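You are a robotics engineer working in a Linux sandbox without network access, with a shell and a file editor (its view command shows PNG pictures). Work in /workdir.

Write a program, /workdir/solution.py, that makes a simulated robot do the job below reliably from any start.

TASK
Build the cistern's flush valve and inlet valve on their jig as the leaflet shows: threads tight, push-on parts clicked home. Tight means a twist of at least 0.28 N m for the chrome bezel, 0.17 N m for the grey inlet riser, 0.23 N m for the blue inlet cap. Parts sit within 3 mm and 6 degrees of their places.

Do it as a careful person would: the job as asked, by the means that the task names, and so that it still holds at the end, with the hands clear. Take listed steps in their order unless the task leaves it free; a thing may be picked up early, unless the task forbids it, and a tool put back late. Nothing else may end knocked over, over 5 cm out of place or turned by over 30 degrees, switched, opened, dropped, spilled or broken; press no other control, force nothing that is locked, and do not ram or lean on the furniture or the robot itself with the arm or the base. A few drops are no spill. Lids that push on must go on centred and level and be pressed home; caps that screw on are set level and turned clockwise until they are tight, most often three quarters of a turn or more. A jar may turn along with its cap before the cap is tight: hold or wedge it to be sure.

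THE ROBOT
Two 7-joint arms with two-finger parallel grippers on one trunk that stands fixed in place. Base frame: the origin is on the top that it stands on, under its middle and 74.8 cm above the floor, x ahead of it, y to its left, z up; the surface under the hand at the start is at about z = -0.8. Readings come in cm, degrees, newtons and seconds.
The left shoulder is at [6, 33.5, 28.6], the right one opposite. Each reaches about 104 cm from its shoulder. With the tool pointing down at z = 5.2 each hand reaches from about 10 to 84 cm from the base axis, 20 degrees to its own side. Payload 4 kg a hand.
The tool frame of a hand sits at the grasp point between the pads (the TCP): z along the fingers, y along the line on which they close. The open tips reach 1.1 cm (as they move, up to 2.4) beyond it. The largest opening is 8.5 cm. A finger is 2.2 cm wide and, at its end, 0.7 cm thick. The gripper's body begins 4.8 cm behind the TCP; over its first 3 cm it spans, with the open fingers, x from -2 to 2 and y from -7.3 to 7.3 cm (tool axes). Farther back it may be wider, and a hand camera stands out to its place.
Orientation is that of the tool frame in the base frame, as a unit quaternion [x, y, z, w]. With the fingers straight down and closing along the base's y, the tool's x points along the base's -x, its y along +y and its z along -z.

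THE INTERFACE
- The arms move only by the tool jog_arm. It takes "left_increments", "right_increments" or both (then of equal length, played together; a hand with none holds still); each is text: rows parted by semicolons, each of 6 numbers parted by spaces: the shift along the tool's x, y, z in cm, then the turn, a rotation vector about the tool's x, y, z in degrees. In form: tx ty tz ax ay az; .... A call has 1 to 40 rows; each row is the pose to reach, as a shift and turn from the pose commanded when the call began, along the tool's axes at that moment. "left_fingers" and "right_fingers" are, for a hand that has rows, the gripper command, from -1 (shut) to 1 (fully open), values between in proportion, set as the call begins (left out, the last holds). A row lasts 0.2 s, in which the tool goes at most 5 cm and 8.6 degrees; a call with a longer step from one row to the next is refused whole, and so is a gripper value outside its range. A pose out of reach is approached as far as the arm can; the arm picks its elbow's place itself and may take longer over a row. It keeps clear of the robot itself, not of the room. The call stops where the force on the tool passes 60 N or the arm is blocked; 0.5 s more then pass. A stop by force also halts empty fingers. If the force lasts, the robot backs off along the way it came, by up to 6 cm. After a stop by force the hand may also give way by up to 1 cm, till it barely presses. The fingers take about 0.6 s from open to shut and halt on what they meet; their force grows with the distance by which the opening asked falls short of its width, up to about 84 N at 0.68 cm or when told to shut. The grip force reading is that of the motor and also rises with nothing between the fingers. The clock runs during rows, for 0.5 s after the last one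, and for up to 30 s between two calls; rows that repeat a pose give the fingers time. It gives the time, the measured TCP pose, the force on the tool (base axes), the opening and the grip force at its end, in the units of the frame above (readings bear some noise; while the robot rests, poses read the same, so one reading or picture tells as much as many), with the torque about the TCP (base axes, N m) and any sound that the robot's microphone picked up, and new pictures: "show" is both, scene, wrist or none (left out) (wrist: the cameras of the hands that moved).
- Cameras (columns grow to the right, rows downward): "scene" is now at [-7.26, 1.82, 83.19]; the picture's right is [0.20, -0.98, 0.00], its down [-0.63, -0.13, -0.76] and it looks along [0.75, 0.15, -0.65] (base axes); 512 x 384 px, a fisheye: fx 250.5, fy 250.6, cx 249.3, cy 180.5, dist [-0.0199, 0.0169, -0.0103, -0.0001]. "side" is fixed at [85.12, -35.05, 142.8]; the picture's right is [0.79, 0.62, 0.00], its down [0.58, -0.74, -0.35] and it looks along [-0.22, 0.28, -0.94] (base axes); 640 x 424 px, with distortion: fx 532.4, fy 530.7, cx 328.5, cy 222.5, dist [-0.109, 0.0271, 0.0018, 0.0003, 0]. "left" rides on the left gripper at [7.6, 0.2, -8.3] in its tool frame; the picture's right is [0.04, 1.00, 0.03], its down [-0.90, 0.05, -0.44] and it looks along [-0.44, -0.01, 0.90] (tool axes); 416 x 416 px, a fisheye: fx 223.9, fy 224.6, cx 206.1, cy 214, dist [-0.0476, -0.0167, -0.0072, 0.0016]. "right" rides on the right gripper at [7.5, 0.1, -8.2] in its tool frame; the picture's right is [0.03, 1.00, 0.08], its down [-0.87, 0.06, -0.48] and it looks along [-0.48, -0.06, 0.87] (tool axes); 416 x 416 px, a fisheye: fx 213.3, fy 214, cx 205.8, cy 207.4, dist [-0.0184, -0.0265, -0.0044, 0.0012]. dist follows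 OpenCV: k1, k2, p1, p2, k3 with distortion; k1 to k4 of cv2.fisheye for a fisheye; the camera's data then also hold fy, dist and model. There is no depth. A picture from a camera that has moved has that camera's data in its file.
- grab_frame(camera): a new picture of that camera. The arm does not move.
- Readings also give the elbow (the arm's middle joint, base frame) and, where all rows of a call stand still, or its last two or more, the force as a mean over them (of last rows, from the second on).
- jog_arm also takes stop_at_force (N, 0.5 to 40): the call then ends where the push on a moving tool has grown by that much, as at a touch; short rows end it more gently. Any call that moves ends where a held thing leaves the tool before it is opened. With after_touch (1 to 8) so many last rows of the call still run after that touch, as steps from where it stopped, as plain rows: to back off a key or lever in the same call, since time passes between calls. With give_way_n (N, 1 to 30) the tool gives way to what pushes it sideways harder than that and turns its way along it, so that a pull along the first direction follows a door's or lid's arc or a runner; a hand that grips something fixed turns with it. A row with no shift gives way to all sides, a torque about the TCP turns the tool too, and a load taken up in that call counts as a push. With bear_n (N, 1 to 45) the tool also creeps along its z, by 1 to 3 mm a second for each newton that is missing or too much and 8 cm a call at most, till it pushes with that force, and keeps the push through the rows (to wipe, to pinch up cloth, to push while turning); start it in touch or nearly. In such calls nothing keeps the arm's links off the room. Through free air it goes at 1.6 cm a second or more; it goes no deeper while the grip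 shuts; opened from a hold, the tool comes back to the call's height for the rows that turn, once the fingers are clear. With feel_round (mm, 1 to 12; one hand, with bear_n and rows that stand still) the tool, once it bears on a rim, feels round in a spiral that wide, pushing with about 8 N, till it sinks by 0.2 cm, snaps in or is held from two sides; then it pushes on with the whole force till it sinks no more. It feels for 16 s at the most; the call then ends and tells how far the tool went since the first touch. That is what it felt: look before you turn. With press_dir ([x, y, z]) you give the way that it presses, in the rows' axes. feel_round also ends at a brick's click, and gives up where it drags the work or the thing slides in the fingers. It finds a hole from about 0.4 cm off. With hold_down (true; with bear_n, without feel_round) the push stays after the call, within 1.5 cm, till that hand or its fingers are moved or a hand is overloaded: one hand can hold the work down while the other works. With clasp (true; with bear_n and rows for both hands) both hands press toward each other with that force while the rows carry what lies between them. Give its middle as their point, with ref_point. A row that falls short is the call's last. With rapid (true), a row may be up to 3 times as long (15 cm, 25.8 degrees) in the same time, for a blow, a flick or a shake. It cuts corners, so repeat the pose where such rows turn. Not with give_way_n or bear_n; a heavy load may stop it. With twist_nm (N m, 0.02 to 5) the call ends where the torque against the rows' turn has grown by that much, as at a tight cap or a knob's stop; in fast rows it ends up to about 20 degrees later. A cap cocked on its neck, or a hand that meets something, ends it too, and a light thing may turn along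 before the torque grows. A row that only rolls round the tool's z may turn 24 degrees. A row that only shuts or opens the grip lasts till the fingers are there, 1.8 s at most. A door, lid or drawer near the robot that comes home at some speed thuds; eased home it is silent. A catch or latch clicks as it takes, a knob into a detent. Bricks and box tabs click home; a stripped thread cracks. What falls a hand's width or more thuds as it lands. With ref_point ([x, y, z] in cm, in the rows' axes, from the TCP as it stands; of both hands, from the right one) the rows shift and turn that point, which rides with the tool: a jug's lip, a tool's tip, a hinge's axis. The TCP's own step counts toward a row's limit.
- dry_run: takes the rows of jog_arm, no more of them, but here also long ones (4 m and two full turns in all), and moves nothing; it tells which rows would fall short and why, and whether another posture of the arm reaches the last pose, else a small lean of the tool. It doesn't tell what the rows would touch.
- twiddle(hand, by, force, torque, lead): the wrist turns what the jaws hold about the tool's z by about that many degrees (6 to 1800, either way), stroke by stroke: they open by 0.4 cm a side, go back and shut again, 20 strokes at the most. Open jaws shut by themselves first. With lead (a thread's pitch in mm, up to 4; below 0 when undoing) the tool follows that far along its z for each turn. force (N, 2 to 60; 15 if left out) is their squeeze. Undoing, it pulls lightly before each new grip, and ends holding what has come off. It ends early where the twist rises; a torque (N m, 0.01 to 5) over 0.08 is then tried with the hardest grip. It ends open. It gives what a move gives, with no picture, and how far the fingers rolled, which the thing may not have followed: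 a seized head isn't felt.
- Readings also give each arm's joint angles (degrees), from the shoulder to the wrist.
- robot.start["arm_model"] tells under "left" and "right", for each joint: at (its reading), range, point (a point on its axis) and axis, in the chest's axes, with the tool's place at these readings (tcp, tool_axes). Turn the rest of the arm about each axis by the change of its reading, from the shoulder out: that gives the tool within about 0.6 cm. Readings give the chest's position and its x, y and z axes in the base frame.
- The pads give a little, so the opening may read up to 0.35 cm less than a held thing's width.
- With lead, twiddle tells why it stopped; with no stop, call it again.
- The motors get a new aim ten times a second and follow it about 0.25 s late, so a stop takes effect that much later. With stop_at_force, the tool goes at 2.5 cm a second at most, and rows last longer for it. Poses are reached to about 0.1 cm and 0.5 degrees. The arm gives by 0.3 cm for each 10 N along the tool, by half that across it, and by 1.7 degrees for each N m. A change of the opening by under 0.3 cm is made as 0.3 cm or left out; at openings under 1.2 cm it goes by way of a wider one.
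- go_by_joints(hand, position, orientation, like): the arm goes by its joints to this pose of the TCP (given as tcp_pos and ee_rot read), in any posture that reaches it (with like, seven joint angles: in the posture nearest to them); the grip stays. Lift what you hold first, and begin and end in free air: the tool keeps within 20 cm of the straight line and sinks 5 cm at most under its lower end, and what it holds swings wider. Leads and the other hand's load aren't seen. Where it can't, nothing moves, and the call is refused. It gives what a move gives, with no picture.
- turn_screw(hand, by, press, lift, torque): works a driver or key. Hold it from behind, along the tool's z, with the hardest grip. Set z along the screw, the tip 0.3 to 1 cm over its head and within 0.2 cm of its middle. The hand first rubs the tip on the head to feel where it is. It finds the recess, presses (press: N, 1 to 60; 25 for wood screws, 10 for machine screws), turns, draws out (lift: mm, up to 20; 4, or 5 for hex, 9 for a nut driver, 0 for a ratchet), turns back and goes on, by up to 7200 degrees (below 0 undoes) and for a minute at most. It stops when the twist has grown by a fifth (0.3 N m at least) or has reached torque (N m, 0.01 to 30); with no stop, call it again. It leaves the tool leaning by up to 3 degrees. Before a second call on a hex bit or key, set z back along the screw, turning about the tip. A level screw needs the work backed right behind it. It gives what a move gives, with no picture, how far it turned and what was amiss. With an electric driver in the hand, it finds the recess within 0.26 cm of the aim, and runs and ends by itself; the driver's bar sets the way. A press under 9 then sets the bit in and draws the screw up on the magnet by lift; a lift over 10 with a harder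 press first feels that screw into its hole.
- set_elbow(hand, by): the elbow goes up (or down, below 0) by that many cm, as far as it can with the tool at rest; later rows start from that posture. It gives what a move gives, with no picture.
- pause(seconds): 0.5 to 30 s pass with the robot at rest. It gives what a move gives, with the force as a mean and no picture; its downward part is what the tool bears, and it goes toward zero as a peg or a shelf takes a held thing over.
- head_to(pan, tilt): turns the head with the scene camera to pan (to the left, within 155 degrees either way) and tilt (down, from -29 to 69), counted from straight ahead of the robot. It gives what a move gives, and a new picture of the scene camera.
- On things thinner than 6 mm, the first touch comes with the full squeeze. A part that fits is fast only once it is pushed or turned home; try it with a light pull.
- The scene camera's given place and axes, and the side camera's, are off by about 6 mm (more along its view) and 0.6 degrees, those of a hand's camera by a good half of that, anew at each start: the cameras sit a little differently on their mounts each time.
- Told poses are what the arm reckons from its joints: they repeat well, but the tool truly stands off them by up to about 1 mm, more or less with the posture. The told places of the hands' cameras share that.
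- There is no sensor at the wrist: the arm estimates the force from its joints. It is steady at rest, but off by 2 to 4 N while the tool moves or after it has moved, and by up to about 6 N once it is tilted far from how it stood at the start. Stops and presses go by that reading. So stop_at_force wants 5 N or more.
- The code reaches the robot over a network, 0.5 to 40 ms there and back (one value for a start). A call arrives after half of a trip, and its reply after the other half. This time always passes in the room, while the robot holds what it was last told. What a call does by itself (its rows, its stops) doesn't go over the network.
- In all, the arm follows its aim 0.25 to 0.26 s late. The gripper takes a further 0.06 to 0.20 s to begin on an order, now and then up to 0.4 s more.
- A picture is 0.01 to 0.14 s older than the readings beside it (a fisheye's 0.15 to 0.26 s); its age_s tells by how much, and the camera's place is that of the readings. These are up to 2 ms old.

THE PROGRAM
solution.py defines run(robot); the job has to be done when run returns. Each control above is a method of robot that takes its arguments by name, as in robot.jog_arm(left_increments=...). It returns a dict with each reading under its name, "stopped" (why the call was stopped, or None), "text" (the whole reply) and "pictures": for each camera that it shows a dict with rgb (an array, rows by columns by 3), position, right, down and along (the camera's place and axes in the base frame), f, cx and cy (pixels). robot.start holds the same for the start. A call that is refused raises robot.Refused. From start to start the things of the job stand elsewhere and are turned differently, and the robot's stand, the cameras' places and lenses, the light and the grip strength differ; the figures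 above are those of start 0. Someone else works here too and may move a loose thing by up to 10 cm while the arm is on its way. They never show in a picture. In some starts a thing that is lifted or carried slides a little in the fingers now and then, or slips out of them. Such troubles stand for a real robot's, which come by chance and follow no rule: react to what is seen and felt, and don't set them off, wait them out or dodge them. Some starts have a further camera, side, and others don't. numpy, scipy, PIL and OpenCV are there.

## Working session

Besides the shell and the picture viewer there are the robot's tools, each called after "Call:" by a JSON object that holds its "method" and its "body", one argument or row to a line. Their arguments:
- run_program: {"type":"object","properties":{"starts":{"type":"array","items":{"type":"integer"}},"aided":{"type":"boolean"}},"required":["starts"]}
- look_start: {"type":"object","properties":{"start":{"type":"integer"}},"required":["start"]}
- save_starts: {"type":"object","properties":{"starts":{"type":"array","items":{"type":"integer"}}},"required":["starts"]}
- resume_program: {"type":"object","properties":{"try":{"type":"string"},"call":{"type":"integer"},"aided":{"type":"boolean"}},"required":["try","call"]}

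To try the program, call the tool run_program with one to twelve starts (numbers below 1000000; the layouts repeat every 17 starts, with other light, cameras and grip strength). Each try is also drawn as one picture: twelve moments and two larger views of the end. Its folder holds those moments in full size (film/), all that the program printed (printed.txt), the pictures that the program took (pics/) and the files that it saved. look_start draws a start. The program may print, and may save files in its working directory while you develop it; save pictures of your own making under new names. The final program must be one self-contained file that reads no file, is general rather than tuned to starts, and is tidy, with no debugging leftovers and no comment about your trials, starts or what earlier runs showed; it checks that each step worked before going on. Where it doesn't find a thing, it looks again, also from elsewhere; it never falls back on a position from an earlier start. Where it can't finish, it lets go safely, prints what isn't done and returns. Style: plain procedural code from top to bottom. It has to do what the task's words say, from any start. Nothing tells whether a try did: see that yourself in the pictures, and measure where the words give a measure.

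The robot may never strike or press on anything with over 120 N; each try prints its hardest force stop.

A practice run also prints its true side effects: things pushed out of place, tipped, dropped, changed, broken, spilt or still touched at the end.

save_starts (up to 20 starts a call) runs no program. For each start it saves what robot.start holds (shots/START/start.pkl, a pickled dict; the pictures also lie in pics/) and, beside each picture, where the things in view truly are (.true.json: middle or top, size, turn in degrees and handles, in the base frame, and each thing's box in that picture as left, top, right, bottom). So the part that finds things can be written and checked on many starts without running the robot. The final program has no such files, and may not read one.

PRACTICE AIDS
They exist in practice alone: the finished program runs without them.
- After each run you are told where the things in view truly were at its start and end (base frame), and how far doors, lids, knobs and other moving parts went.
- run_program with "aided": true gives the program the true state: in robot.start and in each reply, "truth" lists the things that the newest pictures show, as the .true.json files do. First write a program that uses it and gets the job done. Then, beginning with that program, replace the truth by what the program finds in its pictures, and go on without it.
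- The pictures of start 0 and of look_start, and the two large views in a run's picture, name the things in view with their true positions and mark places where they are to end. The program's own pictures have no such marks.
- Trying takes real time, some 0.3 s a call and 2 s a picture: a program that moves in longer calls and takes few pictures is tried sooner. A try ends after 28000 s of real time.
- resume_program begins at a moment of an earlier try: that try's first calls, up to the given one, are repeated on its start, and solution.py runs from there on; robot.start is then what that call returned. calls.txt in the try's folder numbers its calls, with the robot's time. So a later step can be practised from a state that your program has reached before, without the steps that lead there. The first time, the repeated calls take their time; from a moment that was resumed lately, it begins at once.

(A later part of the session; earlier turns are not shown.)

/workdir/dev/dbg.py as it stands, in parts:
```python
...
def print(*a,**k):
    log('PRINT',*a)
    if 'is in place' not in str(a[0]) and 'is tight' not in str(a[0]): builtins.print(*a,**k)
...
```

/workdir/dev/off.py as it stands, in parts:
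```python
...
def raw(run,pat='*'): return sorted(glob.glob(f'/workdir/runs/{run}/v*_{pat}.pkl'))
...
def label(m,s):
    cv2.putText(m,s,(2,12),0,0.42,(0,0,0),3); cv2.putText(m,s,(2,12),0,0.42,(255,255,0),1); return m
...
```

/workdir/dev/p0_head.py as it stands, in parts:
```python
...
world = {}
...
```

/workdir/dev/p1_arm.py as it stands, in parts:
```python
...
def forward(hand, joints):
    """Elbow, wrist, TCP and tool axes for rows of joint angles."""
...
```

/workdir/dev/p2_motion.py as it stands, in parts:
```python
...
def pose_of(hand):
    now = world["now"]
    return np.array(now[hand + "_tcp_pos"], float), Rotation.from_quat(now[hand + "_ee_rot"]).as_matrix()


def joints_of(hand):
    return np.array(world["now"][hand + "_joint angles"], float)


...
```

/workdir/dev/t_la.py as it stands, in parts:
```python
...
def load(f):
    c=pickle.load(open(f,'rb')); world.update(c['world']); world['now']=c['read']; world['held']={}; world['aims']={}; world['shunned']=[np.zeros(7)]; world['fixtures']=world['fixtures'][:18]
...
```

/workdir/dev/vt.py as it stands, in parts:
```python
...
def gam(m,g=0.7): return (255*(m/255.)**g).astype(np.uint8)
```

```bash
cd /workdir/dev; cat p9_run.py p2_motion.py
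```

```text
# ---------------------------------------------------------------- the job

def take_stock():
    """Surveys the bench, a second time from other sides if need be, and seeks all the parts in the pictures."""
    try:
        views = survey(0)
    except Trouble as trouble:
        print("At the survey: %s." % trouble)
        views = survey(25)
    for name in SEARCH_ORDER:
        part = search(name, views, world["jig"][0], 55)
        if part:
            world["parts"][name] = part


def views_of(spot, turn):
    """Pictures of a spot from three sides; where room is short, from other sides or by the other arm."""
    hands = sorted(HANDS, key=lambda hand: abs(np.linalg.norm((spot - world["arms"][hand]["shoulder"])[:2]) - 48))
    views = []
    for hand, sides in itertools.product(hands, ((-110, 0, 110), (-55, 55, 180))):
        if len(views) < 2:
            views += close_ups(hand, spot, zip(np.add(turn, sides), (0, 20, 0)), 16)
    return views


def look_around(spot=None):
    """Pictures of a spot or of the whole bench, taken well above anything that may stand there.

    With each trouble they are taken from other sides.
    """
    fixtures, turn = world["fixtures"], 27 * len(world["shunned"]) % 70 - 27
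    world["fixtures"] = fixtures + [block([45, 0, world["bench"]], np.eye(3), [60, 70, 12.5])]
    world["fixtures"] += [drum(foot, foot + 12 * UP, 6.0) for foot in (home_of(n)["foot"] for n in world["mounted"])]
    try:
        for hand in HANDS:
            high = raised(hand, joints_of(hand), world["bench"] + 18.0)
            if high is not None and pose_of(hand)[0][2] < world["bench"] + 18.0:
                glide(hand, forward(hand, high)[2][0])
            set_fingers(hand, 8.5)
        views = [] if spot is None else views_of(spot, turn)
        return views if len(views) > 1 else views + overview("left", turn) + overview("right", turn)
    finally:
        world["fixtures"] = fixtures


def find_again(name):
    """Seeks a part round the place where it was last, then all over the bench, and looks at it from close by.

    The wide search never proposes one spot twice in a row, for something there may only look like the part.
    """
    last = world["parts"].get(name)
    spot = None if last is None else np.r_[middle_of(name, last)[:2], world["bench"]]
    best = {"score": 0.0}
    for half in (14, 4):
        if spot is not None:
            views = look_around(spot)
            seated = name == world["next"] and at_home(name, views, proud(name) / 2)
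            best = max(best, search(name, views, spot, half) or best, seated or best, key=score_of)
            if best is seated:
                world["parts"][name] = home_of(name)
                return world["mounted"].append(name)
        sure = best["score"] > 0.5 + 0.02 * len(world["shunned"])
        if half == 4 or sure and np.linalg.norm((middle_of(name, best) - spot)[:2]) < 7:
            break
        if sure:
            spot, best = middle_of(name, best), dict(best, score=0.35)
        else:
            far = search(name, look_around(), world["jig"][0], 55, but=world["proposed"])
            spot = world["proposed"] = far and middle_of(name, far)
    if best["score"] < 0.3:
        raise Trouble("the %s is not to be seen" % name)
    if either_way_up(name) and last and best["axis"] @ last["axis"] < -0.5:
        best = other_way_up(name, best)
    world["parts"][name] = best


def let_go(hand):
    load = world["held"][hand]
    width = load["width"] - 1.7 if load["name"] == "gasket" else max(load["width"], opening(hand)) + 0.8
    release(hand, width, 0.5)


def free_hand(hand):
    """Gets rid of the load: sets it down if it is still held, or notes that it is lost."""
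    load = world["held"][hand]
    if grips_load(hand):
        world["parts"].pop(load["name"], None)
        draw_back()
        set_down(hand, 0 if abs(load["axis"][2]) > 0.25 else LYING[load["name"]])
    else:
        let_go(hand)


def recover():
    """After trouble: empties the hands, draws them back and looks for the part that was being handled."""
    for hand in list(world["held"]):
        free_hand(hand)
    draw_back()
    if world["handled"] and world["handled"] not in world["mounted"]:
        find_again(world["handled"])


def persist(step, name):
    """Repeats a step until it reports that it is done, and recovers from what goes wrong in it."""
    world.update(handled=name, shunned=[], proposed=None)
    troubles, sound = 0, name in world["parts"]
    for _ in range(20):
        try:
            if not sound:
                recover()
            sound = True
            if step(name):
                return
        except Trouble as trouble:
            print("At the %s: %s." % (name, trouble))
            world["shunned"].append(world["posture"])
            troubles, sound = troubles + 1, False
            if troubles > 7:
                break
    raise Trouble("no way was found to deal with the %s" % name)


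def confirm(name):
    """Takes a closer look at a part that the survey has not shown clearly."""
    if world["parts"][name]["score"] < 0.4:
        find_again(name)
    return True


def clear_jig_of(name):
    """Moves a part away that lies so near the jig that the valves would later hem it in."""
    hemmed_in = gets_hemmed_in(name)
    if hemmed_in:
        put_aside(name)
    return not hemmed_in


def build_in(name):
    """Mounts and fastens a part, or first stands it where it can be taken from above."""
    if name not in world["mounted"]:
        grip = None if parts_on(name) else plan_direct(name)
        if grip is None:
            put_aside(name)
            return False
        if name in ("float", "tower"):
            straighten_tube()
        pick(grip)
        put_in(grip["hand"])
    fasten(name)
    return name in world["mounted"]


def stand_clear():
    """Lets go of what is still held, on a free spot or else on what is under it, and takes both arms away."""
    for hand in list(world["held"]):
        try:
            free_hand(hand)
        except Trouble:
            if grips_load(hand):
                lower(hand, np.r_[pose_of(hand)[0][:2], world["bench"]])
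            let_go(hand)
    draw_back()
    for hand in HANDS:
        park(hand)


def run(robot):
    world.clear()
    world.update({"robot": robot, "now": robot.start, "aims": {}, "held": {}, "parts": {}, "mounted": [],
                  "clicks": 0, "retreat": None, "posture": np.zeros(7), "shunned": [], "next": None, "room": ROOM})
    world["arms"] = {hand: measure_arm(hand) for hand in HANDS}
    to_do = list(HOMES)
    try:
        take_stock()
        for step, name in itertools.product((confirm, clear_jig_of), HOMES):
            persist(step, name)
        while to_do:
            world["next"] = to_do[0]
            persist(build_in, to_do[0])
            print("The %s is in place." % to_do.pop(0))
    except Exception as trouble:
        print("Stopped: %s. Not done: %s." % (trouble, ", ".join(to_do)))
    try:
        stand_clear()
    except Trouble as trouble:
        print("The arms are not parked: %s." % trouble)
# ---------------------------------------------------------------- keeping clear of things

def hand_balls(width):
    """Balls (x, y, z, radius) in the tool frame that stand for fingers, gripper and cameras."""
    half, tip = width / 2, tip_reach(width)
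    balls = [(8.3, 0, -10, 2.3), (5.3, 0, -11.5, 1.3), (-4.2, 0, -10, 2.6), (0, 0, -6.8, 2.0),
             (0, 0, -11.5, 3.9), (0, 0, -17, 4.7), (0, 0, -22, 4.7), (0, 0, -27, 4.9), (6.2, 0, -16, 2.5)]
    for s in (-1, 1):
        balls += [(x, s * (half + 0.37), tip - 0.37, 0.37) for x in (-0.75, -0.25, 0.25, 0.75)]
        balls += [(x, s * (half + 0.55), tip - back, 0.6) for x in (-0.55, 0.55) for back in (1.1, 1.9, 2.7)]
        balls += [(0, s * (half + 0.8), tip - 3.6, 1.1), (0, s * (half + 1.4), tip - 5.2, 1.7),
                  (0, s * (half / 2 + 3.4), -5.5, 1.9), (0, s * 5.5, -7.5, 2.0),
                  (0, s * 2.2, -6.8, 2.0), (6.2, s * 3.0, -16, 2.5)]
    return np.array(balls, float)


def part_balls(name, foot, axis):
    """Small balls all over a part's skin."""
    points = [radius * level(angle) + z * UP for low, high, _, radius in shape(name)
              for z in np.linspace(low, high, int((high - low) / 2.5) + 2) for angle in range(0, 360, 45)]
    return np.c_[foot + np.array(points) @ swing(UP, axis).T, np.full(len(points), 0.2)]


def placed(balls, position, axes):
    """Tool-frame balls in the base frame, for one pose or a stack of poses."""
    centres = balls[:, :3] @ np.swapaxes(axes, -1, -2) + np.asarray(position)[..., None, :]
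    radii = np.broadcast_to(balls[:, 3:], centres.shape[:-1] + (1,))
    return np.concatenate([centres, radii], axis=-1).reshape(-1, 4)


def limb_balls(hand, joints):
    elbow, wrist, _, _ = forward(hand, joints)
    shoulder = world["arms"][hand]["shoulder"]
    centres = np.vstack([elbow + s * (end - elbow) for end in (shoulder, wrist) for s in np.linspace(0, 1, 6)])
    return np.c_[centres, np.full(len(centres), 5.8)]


def block(centre, axes, half):
    return np.array(centre, float), axes, np.array(half, float), False


def drum(start, end, radius):
    start, end = np.array(start, float), np.array(end, float)
    half = np.array([radius, radius, np.linalg.norm(end - start) / 2])
    return (start + end) / 2, swing(UP, unit(end - start)), half, True


def part_solids(name, foot, axis, margin=0.0):
    return [drum(foot + low * axis, foot + high * axis, radius + margin) for low, high, _, radius in shape(name)]


def parked(hand):
    """The posture in which an arm stands up over its own base, clear of the other arm and of the walls."""
    return np.array([-15.0 if hand == "left" else 15.0, 0, 0, 45, 0, 105, 0]) * world["arms"][hand]["sense"]


def obstacles(hand, ignore=(), mate_joints=None):
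    """All that this hand has to keep clear of, but for the bench top. The other arm counts as parked."""
    head_post = [drum([0, 0, -2], [0, 0, 8], 5.9), block([-2.5, 0, 9.5], np.eye(3), [10.2, 3.4, 2.5]),
                 drum([-1, 0, 10], [-20, 0, 85], 5.0)]
    solids = head_post + world["fixtures"]
    for name, part in world["parts"].items():
        if name not in ignore:
            solids += part_solids(name, part["foot"], part["axis"], 0.15)
    mate = other(hand)
    shoulder = world["arms"][mate]["shoulder"]
    elbow, wrist, tcp, _ = forward(mate, parked(mate) if mate_joints is None else mate_joints)
    solids += [drum(shoulder * [1, 1, 0] - UP, shoulder, 6.0), drum(shoulder, elbow[0], 6.5),
               drum(elbow[0], wrist[0], 7.0), drum(wrist[0], tcp[0], 9.0),
               block(shoulder * [1, 1, 0], np.eye(3), [5.5, 5.5, 1.0])]
    return solids


def gaps(balls, solids):
    """The distance of each ball from each solid, a row for each solid."""
    rows = []
    for centre, axes, half, is_round in solids:
        local = np.abs((balls[:, :3] - centre) @ axes)
        if is_round:
            local[:, 0], local[:, 1] = np.hypot(local[:, 0], local[:, 1]), 0.0
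        over = local - half
        rows.append(np.linalg.norm(np.maximum(over, 0), axis=1) + np.minimum(over.max(axis=1), 0))
    return np.array(rows) - balls[:, 3]


def over_bench(balls):
    return (balls[:, 2] - balls[:, 3]).min() - world["bench"]


def arm_gaps(hand, joints, solids):
    """How near arm, hand and load come in these postures to each of the solids, and to the bench."""
    _, _, tcp, axes = forward(hand, joints)
    own = hand_balls(opening(hand))
    load = world["held"].get(hand)
    if load:
        own = np.vstack([own, part_balls(load["name"], load["foot"], load["axis"])])
    balls = np.vstack([placed(own, tcp, axes), limb_balls(hand, joints)])
    return np.r_[gaps(balls, solids).min(axis=1), over_bench(balls)]


# ---------------------------------------------------------------- moving

def note(reply):
    """Keeps the readings of a reply and counts the catches heard; a part that has left the hand is trouble."""
    world["now"], heard = reply, str(reply.get("heard"))
    world["clicks"] += heard.count("snap") - heard.count("pop")
    for load in world["held"].values():
        if "left the tool" in (reply["stopped"] or ""):
            load["lost"] = True
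            raise Trouble("the %s slipped out of the fingers" % load["name"])
    return reply


def pose_of(hand):
    now = world["now"]
    return np.array(now[hand + "_tcp_pos"], float), Rotation.from_quat(now[hand + "_ee_rot"]).as_matrix()


def joints_of(hand):
    return np.array(world["now"][hand + "_joint angles"], float)


def force_on(hand):
    return np.array(world["now"][hand + "_contact_force"], float)


def twist_on(hand):
    return world["now"][hand + "_ft_torque"][2]


def opening(hand):
    return world["now"][hand + "_width"]


def grip_force(hand):
    return world["now"][hand + "_gripper_force"]


def wait(seconds=0.5):
    return note(world["robot"].pause(seconds=seconds))


def aim_of(hand):
    """The pose last commanded, from which rows count. The tool stands a little off it, anew after each move."""
    return world["aims"].get(hand) or pose_of(hand)


def play(hand, rows, width=None, **options):
    """Plays rows of shifts and turns that are given in base axes."""
    (position, axes), rows = aim_of(hand), np.asarray(rows, float)
    steps = np.c_[rows[:, :3] @ axes, rows[:, 3:] @ axes]
    options[hand + "_increments"] = "; ".join(" ".join("%.4f" % v for v in step) for step in steps)
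    if width is not None:
        options[hand + "_fingers"] = float(np.clip(width / 4.25 - 1, -1, 1))
    try:
        reply = world["robot"].jog_arm(**options)
    except world["robot"].Refused as refusal:
        raise Trouble("a move was refused: %s" % refusal)
    world["aims"][hand] = None if reply["stopped"] else (position + rows[-1, :3], turned(rows[-1, 3:]) @ axes)
    return note(reply)


def shift(hand, by, turn=(0, 0, 0), step=3.0, hold=0, **options):
    """A straight move, in rows of at most step cm, with so many still rows at its end.

    Empty fingers that come off what they pressed on are stopped as if they had lost it, and go on.
    """
    count = int(np.clip(np.ceil(max(np.linalg.norm(by) / step, np.linalg.norm(turn) / 6.0)), 1, 40 - hold))
    share = np.r_[np.arange(1, count + 1) / count, np.ones(hold)]
    here, facing = aim_of(hand)
    reply = play(hand, np.outer(share, np.r_[by, turn]), **options)
    if "left the tool" in (reply["stopped"] or ""):
        reply = glide(hand, here + by, turned(turn) @ facing, step=step, hold=hold, **options)
    return reply


def glide(hand, position, axes=None, **options):
    """A straight move to a pose."""
    here, facing = aim_of(hand)
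    turn = np.zeros(3) if axes is None else turn_of(axes @ facing.T)
    return shift(hand, position - here, turn, **options)


def set_fingers(hand, width):
    return play(hand, np.zeros((2, 6)), width=width)


def strides(spots):
    return np.linalg.norm(np.diff(spots, axis=0), axis=1)


def check_way(reply):
    if reply["stopped"]:
        raise Trouble("the arm was stopped on its way: %s" % reply["stopped"])


def trace(hand, goal):
    """Leads the tool slowly, by rows, along the way that it takes on the straight line in joint space."""
    start = joints_of(hand)
    rows = max(strides(forward(hand, np.linspace(start, goal, 11))[2]).sum() / 1.5, np.abs(goal - start).sum() / 7)
    _, _, spots, frames = forward(hand, np.linspace(start, goal, int(rows) + 2)[1:])
    for first in range(0, len(spots), 40):
        here, facing = aim_of(hand)
        check_way(play(hand, np.c_[spots - here, turn_of(frames @ facing.T)][first:first + 40]))


def go_joints(hand, goal):
    """Goes along the straight line in joint space, in pieces. A load is carried gently, so that it is never flung."""
    start, laden = joints_of(hand), hand in world["held"]
    pieces = int((1 + laden) * (np.abs(goal - start) / [50, 50, 50, 50, 50, 50, 140]).max()) + 1
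    for joints in np.linspace(start, goal, pieces + 1)[1:]:
        if laden:
            trace(hand, joints)
        _, _, tcp, axes = forward(hand, joints)
        try:
            reply = world["robot"].go_by_joints(hand=hand, position=tcp[0].tolist(), like=joints.tolist(),
                                                orientation=Rotation.from_matrix(axes[0]).as_quat().tolist())
            world["aims"][hand] = None if reply["stopped"] else (tcp[0], axes[0])
            check_way(note(reply))
        except world["robot"].Refused:
            trace(hand, joints)


def raised(hand, joints, height):
    """The posture that holds the tool as it is, but at least this high; drawn in if need be."""
    _, _, tcp, axes = forward(hand, joints)
    if tcp[0, 2] >= height:
        return joints
    inward = unit((world["arms"][hand]["shoulder"] - tcp[0]) * [1, 1, 0])
    for draw in (0, 3, 6, 10, 15, 20):
        posture = inverse(hand, np.r_[tcp[0, :2], height] + draw * inward, axes[0], joints)
        if posture is not None:
            return posture
    return None


def detours(hand, start, goal):
    """Postures on and beside the straight way, by which a load can be taken low round what stands there."""
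    postures = np.linspace(start, goal, 5)
    _, _, spots, frames = forward(hand, postures)
    across = level(bearing(spots[-1] - spots[0]) + 90)
    return [inverse(hand, np.r_[spots[i, :2], height] + far * across, frames[i], postures[i])
            for i in (1, 2, 3) for far in (0, -10, 10, -20, 20) for height in (10, 15, 20, 25)]


def ways_between(hand, start, goal):
    """Lists of postures from start to goal: at various heights, straight, by way of the open middle or by a detour."""
    straight = [[start, raised(hand, start, height), raised(hand, goal, height), goal]
                for height in (-10, 10, 13, 18, 24, 30, 36, 42, 50)]
    side = np.sign(world["arms"][hand]["shoulder"][1])
    middles = [inverse(hand, np.array([x, side * y, z]), tool_axes(0)) for x, y, z in ((42, 0, 40), (32, 8, 28))]
    ways = straight + [way[:2] + [np.r_[middle[:6], (start[6] + goal[6]) / 2]] + way[2:]
                       for middle in middles if middle is not None for way in straight]
    if hand in world["held"]:
        ways += [way[:2] + [detour] + way[2:] for detour in detours(hand, start, goal) for way in straight[:3]]
    return [way for way in ways if all(stop is not None for stop in way)]


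def postures_on(way):
    return np.vstack([np.linspace(a, b, int(np.abs(b - a).max() / 2.0) + 2) for a, b in zip(way, way[1:])])


def toll(hand, way):
    """The way's length, which counts least just above the small parts' tops, and more near the bench's edge."""
    spots = forward(hand, postures_on(way))[2]
    weights = np.maximum(spots[:, 2], 57 - 5 * spots[:, 2])
    if hand in world["held"]:
        weights += 2 * np.maximum(0, 21 - within_bench(spots))
    return weights[1:] @ strides(spots) / 100


def lack_of_room(hand, way, solids, wanted):
    """By how much the way comes nearer to the solids than wanted; without bound if it is not safe."""
    if any(stop is None for stop in way):
        return np.inf
    room = arm_gaps(hand, postures_on(way), solids)
    return (wanted - room).max() if np.all(room >= np.minimum(wanted, 0.6)) else np.inf


def sidestep(hand, joints, solids, wanted):
    """The posture a little aside and above from which the way up is clearest."""
    _, _, tcp, axes = forward(hand, joints)
    steps = [inverse(hand, tcp[0] + far * (level(way) + 0.7 * UP), axes[0], joints)
             for far in (2, 5) for way in range(0, 360, 45)]
    steps = [joints] + [step for step in steps if step is not None]
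    return min(steps, key=lambda step: lack_of_room(hand, [joints, step, raised(hand, step, 30)], solids, wanted))


def route(hand, goal):
    """Takes the arm to a posture by a way that is short and low, yet stays well clear of everything known."""
    start = joints_of(hand)
    solids = obstacles(hand, mate_joints=joints_of(other(hand)))
    wanted = np.minimum(2.5, arm_gaps(hand, [start, goal], solids) - 0.25)
    least_cost, best_way = np.inf, None
    for aside in (False, True):
        ends = [sidestep(hand, end, solids, wanted) if aside else end for end in (start, goal)]
        ways = [[start] + way + [goal] for way in ways_between(hand, *ends)]
        for cost, way in sorted({toll(hand, way): way for way in ways}.items()):
            if cost < least_cost:
                cost += 25 * max(0.0, lack_of_room(hand, way, solids, wanted)) ** 2
            if cost < least_cost:
                least_cost, best_way = cost, way
        if best_way:
            break
    else:
        raise Trouble("there is no clear way for the %s arm" % hand)
    for a, b in zip(best_way, best_way[1:]):
        if np.abs(b - a).max() > 0.2:
            go_joints(hand, b)


def park(hand):
    if np.abs(joints_of(hand) - parked(hand)).max() > 12:
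        route(hand, parked(hand))


def posture_for(hand, position, axes):
    joints = inverse(hand, position, axes)
    if joints is None:
        raise Trouble("the %s hand does not reach %s" % (hand, np.round(position, 1)))
    return joints


def travel(hand, position, axes):
    """Takes the hand to a pose in free air, which is kept as the one to draw back to."""
    world["retreat"], world["posture"] = None, posture_for(hand, position, axes)
    park(other(hand))
    route(hand, world["posture"])
    world["retreat"] = (hand, position[2])
```

```bash
cd /workdir/dev; export OMP_NUM_THREADS=1 OPENBLAS_NUM_THREADS=1; cat > t_y1.py <<'E'
exec(open('off.py').read())
fs=raw('074_start1030')
ims=[]
for k in (3,7,39,40,66):
    c=pickle.load(open(fs[k],'rb')); ims.append(label(gam(c['rgb'],0.7).copy(),os.path.basename(fs[k])))
    if k in(39,):
        for n,p in c['world']['parts'].items(): print(n,p['foot'],p['axis'],p.get('score'))
        print(c['world']['bench'])
cv2.imwrite('/tmp/t.png',np.hstack(ims[:4])[...,::-1])
E
python3 t_y1.py
```

```text
ring [60.97 -8.04 -0.41] [0. 0. 1.] 0.899590298152044
float [95.55 -5.54 -0.39] [0. 0. 1.] 0.7545987978308069
cap [ 36.58 -10.95  -0.39] [0. 0. 1.] 0.7207214337599598
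button [76.19 20.83 -0.4 ] [0. 0. 1.] 0.6370827738600325
cup [ 48.98 -15.02  -0.42] [0. 0. 1.] 0.7987796459886538
tower [79.25 -1.02  2.32] [ 0.62 -0.79 -0.  ] 0.5591248700110354
riser [ 23.78 -13.87   1.54] [0. 0. 1.] 0.5542775978572418
diaphragm [45.36  5.43 -0.4 ] [0. 0. 1.] 0.7808231053216519
filter [ 24.53 -19.22  -0.4 ] [0. 0. 1.] 0.5273153791073785
bezel [ 16.63 -26.08  -0.4 ] [0. 0. 1.] 0.6048642740315022
gasket [50.53 -3.48  2.79] [0. 0. 1.] None
seat [50.53 -3.48  0.84] [0. 0. 1.] None
seal [50.53 -3.48  4.43] [0. 0. 1.] None
-0.39942787916957756
```

View /tmp/t.png

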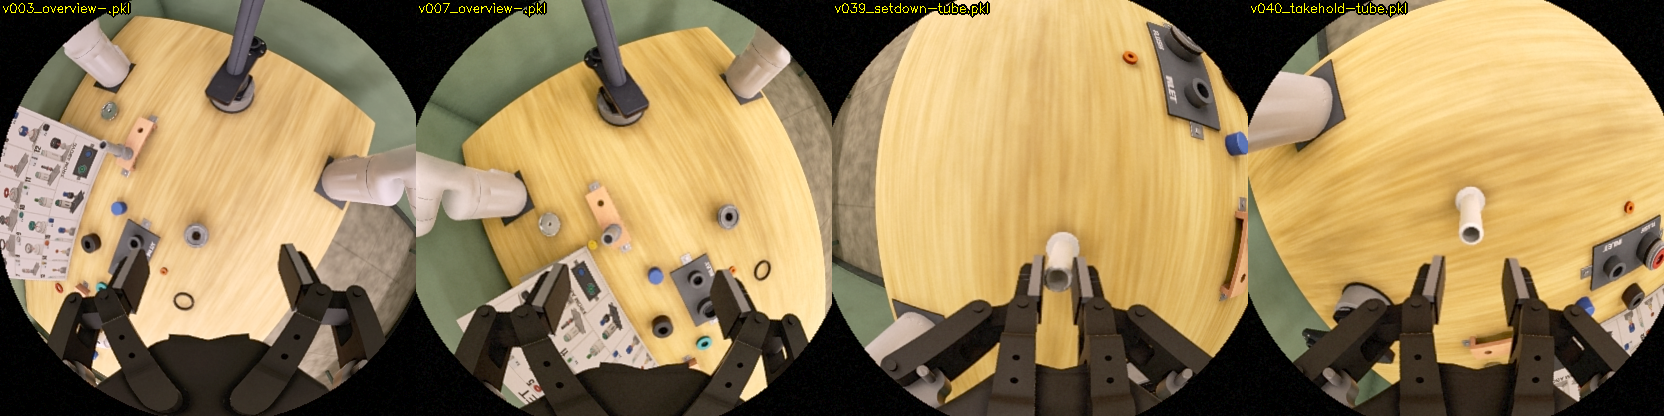

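```bash
cd /workdir/dev; export OMP_NUM_THREADS=1 OPENBLAS_NUM_THREADS=1; cat > t_y1.py <<'E'
exec(open('off.py').read())
fs=raw('074_start1030')
for k in (38,39,40):
    c=pickle.load(open(fs[k],'rb'))
    print({a:b for a,b in c['read'].items() if a.startswith(('right','left','clock'))})
    print(c['world']['held'])
c=pickle.load(open(fs[39],'rb'))
world.update(c['world']); world['now']=c['read']
p,R=pose_of('right'); print(p,R)
print(forward('right',joints_of('right')))
print(world['arms']['right'])
E
python3 t_y1.py; cat p1_arm.py; grep -n "t44[4-9]\|44[4-9]\.[0-9]" ../runs/074_start1030/calls.txt | cut -c1-400 | head
```

```text
{'clock': 428.4, 'left_tcp_pos': [42.4, 23.16, 66.09], 'left_ee_rot': [0.958, -0.128, 0.254, 0.034], 'left_contact_force': [-3.2, 0.7, -0.7], 'left_mean force': [-2.97, 0.81, -0.82], 'left_ft_torque': [0.06, -0.24, -0.15], 'left_width': 8.47, 'left_gripper_force': 0.0, 'left_joint angles': [24.3, 0.0, 9.6, 44.8, -0.2, 105.4, 0.3], 'left_elbow': [6.3, 33.52, 70.67], 'right_tcp_pos': [73.01, -2.09, 6.14], 'right_ee_rot': [0.992, 0.002, 0.13, 0.0], 'right_contact_force': [-0.5, -1.3, 1.3], 'right_mean force': [-0.53, -1.35, 1.29], 'right_ft_torque': [0.24, 0.01, 0.09], 'right_width': 1.81, 'right_gripper_force': 82.7, 'right_joint angles': [27.8, 62.9, 0.7, 49.0, 7.6, 55.1, -30.9], 'right_elbow': [39.41, -16.01, 47.81]}
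{'right': {'foot': array([-1.47, -0.  ,  6.38]), 'axis': array([ 0.26,  0.  , -0.97]), 'name': 'tube', 'width': np.float64(1.7820553475927363)}}
{'clock': 447.9, 'left_tcp_pos': [42.37, 23.15, 66.11], 'left_ee_rot': [0.958, -0.128, 0.255, 0.033], 'left_contact_force': [-2.8, 1.0, -0.8], 'left_mean force': [-3.01, 0.86, -0.87], 'left_ft_torque': [0.04, -0.22, -0.18], 'left_width': 8.47, 'left_gripper_force': 0.1, 'left_joint angles': [24.3, 0.0, 9.6, 44.8, -0.2, 105.4, 0.3], 'left_elbow': [6.3, 33.49, 70.7], 'right_tcp_pos': [23.01, 13.75, 11.13], 'right_ee_rot': [0.991, -0.002, 0.136, -0.007], 'right_contact_force': [0.8, -4.2, 52.4], 'right_mean force': [0.78, -4.32, 52.54], 'right_ft_torque': [-0.26, 0.33, 0.01], 'right_width': 1.81, 'right_gripper_force': 82.4, 'right_joint angles': [80.3, 35.6, 1.6, 98.4, 20.6, 44.0, -93.9], 'right_elbow': [10.7, -8.88, 62.79]}
{'right': {'foot': array([-1.49, -0.01,  6.37]), 'axis': array([ 0.26,  0.  , -0.97]), 'name': 'tube', 'width': np.float64(1.7820553475927363), 'lost': False}}
{'clock': 460.4, 'left_tcp_pos': [42.4, 23.16, 66.09], 'left_ee_rot': [0.958, -0.128, 0.254, 0.034], 'left_contact_force': [-1.8, 0.5, -1.3], 'left_mean force': [-1.87, 0.44, -1.39], 'left_ft_torque': [0.19, -0.14, -0.15], 'left_width': 8.47, 'left_gripper_force': 0.0, 'left_joint angles': [24.3, 0.0, 9.6, 44.8, -0.2, 105.4, 0.3], 'left_elbow': [6.3, 33.49, 70.7], 'right_tcp_pos': [22.98, 13.01, 15.14], 'right_ee_rot': [0.819, 0.574, 0.002, 0.0], 'right_contact_force': [0.2, -0.5, 0.6], 'right_mean force': [0.18, -0.5, 0.68], 'right_ft_torque': [0.07, 0.12, -0.11], 'right_width': 3.55, 'right_gripper_force': 0.1, 'right_joint angles': [68.5, 33.1, -1.7, 91.2, 1.3, 55.4, -0.7], 'right_elbow': [14.9, -11.8, 63.8]}
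{}
[23.01 13.75 11.13] [[ 0.96 -0.    0.27]
 [-0.01 -1.    0.01]
 [ 0.27 -0.01 -0.96]]
(array([[11.28, -9.04, 62.8 ]]), array([[14.69, 13.34, 40.95]]), array([[22.98, 13.8 , 11.13]]), array([[[ 0.96, -0.  ,  0.27],
        [-0.01, -1.  ,  0.02],
        [ 0.27, -0.02, -0.96]]]))
{'shoulder': array([  6.  , -32.99,  28.58]), 'upper': array([ 0.  , -1.17, 42.08]), 'fore': array([ 0.  ,  1.28, 31.44]), 'hand': np.float64(30.95000027216288), 'sense': array([ 1.,  1., -1.,  1., -1.,  1., -1.]), 'tool': array([[-1.,  0.,  0.],
       [-0., -1., -0.],
       [ 0., -0.,  1.]]), 'range': array([[-175.,  175.],
       [-126.,  126.],
       [-175.,  175.],
       [   2.,  145.],
       [-175.,  175.],
       [-117.,  117.],
       [-175.,  175.]])}
# ---------------------------------------------------------------- the arms' kinematics

def measure_arm(hand):
    """Link lengths, side offsets and joint senses, from the arm model turned back to zero."""
    start = world["robot"].start
    model = start["arm_model"][hand]
    turn, shift, points, axes = np.eye(3), np.array(start["chest position"], float), [], []
    for at, point, axis in zip(model["at"], np.array(model["point"]), np.array(model["axis"])):
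        points.append(turn @ point + shift)
        axes.append(turn @ axis)
        turn = turn @ turned(-at * unit(axis))
        shift = points[-1] - turn @ point
    tcp = turn @ model["tcp"] + shift
    return {"shoulder": np.array([points[0][0], points[0][1], points[1][2]]),
            "upper": np.array([0.0, points[2][1] - points[0][1], points[3][2] - points[1][2]]),
            "fore": np.array([0.0, points[4][1] - points[2][1], points[5][2] - points[3][2]]),
            "hand": tcp[2] - points[5][2],
            "sense": np.sign(np.sum(axes, axis=1)),
            "tool": np.round(turn @ np.array(model["tool_axes"]).T),
            "range": np.array(model["range"])}


def forward(hand, joints):
    """Elbow, wrist, TCP and tool axes for rows of joint angles."""
    arm = world["arms"][hand]
    q = (np.atleast_2d(joints) * arm["sense"]).T
    turn = about("z", q[0]) @ about("y", q[1])
    elbow = arm["shoulder"] + turn @ arm["upper"]
    turn = turn @ about("z", q[2]) @ about("y", q[3])
    wrist = elbow + turn @ arm["fore"]
    turn = turn @ about("z", q[4]) @ about("y", q[5]) @ about("z", q[6]) @ arm["tool"]
    return elbow, wrist, wrist + arm["hand"] * turn[:, :, 2], turn


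def inverse(hand, position, axes, like=np.zeros(7)):
    """Joint angles that give this pose with room to move, the elbow up and the arm rolled like this. Or None."""
    arm = world["arms"][hand]
    upper, fore = arm["upper"], arm["fore"]
    swivel, usual_roll = (like * arm["sense"])[[2, 4]]
    d = position - arm["hand"] * axes[:, 2] - arm["shoulder"]
    a = 2 * upper[2] * fore[2]
    b = 2 * upper[1] * fore[2] * np.sin(np.radians(swivel))
    c = d @ d - upper @ upper - fore @ fore - 2 * upper[1] * fore[1] * np.cos(np.radians(swivel))
    if abs(c) >= np.hypot(a, b):
        return None
    bend = np.degrees(np.arctan2(b, a) + np.arccos(c / np.hypot(a, b)))
    elbow = about("z", swivel) @ about("y", bend)
    v = upper + elbow @ fore
    out = np.hypot(d[0], d[1])
    if out < abs(v[1]) + 6.0:
        return None
    pan = bearing(d) - np.degrees(np.arcsin(v[1] / out))
    lift = np.degrees(np.arctan2(np.sqrt(out ** 2 - v[1] ** 2), d[2]) - np.arctan2(v[0], v[2]))
    m = (about("z", pan) @ about("y", lift) @ elbow).T @ axes @ arm["tool"].T
    roll = bearing(m[:, 2])
    pitch = np.degrees(np.arccos(np.clip(m[2, 2], -1, 1)))
    spin = bearing([-m[2, 0], m[2, 1]])
    if abs(roll - usual_roll) > 110:
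        roll, pitch, spin = wrap(roll + 180), -pitch, wrap(spin + 180)
    q = np.array([wrap(pan), lift, swivel, bend, roll, pitch, spin]) * arm["sense"]
    spare = np.array([[50, 50], [10, 10], [10, 10], [16, 4], [10, 10], [6, 6], [12, 12]])
    if np.any(q < arm["range"][:, 0] + spare[:, 0]) or np.any(q > arm["range"][:, 1] - spare[:, 1]):
        return None
    return q


273:273 444.8 s jog_arm
274:274 445.6 s go_by_joints
275:275 446.9 s jog_arm
276:276 447.9 s pause
277:277 448.0 s grab_frame
278:278 449.1 s jog_arm
911:911 1445.8 s go_by_joints
912:912 1447.8 s go_by_joints
913:913 1449.7 s go_by_joints
1600:1600 2445.0 s go_by_joints
```

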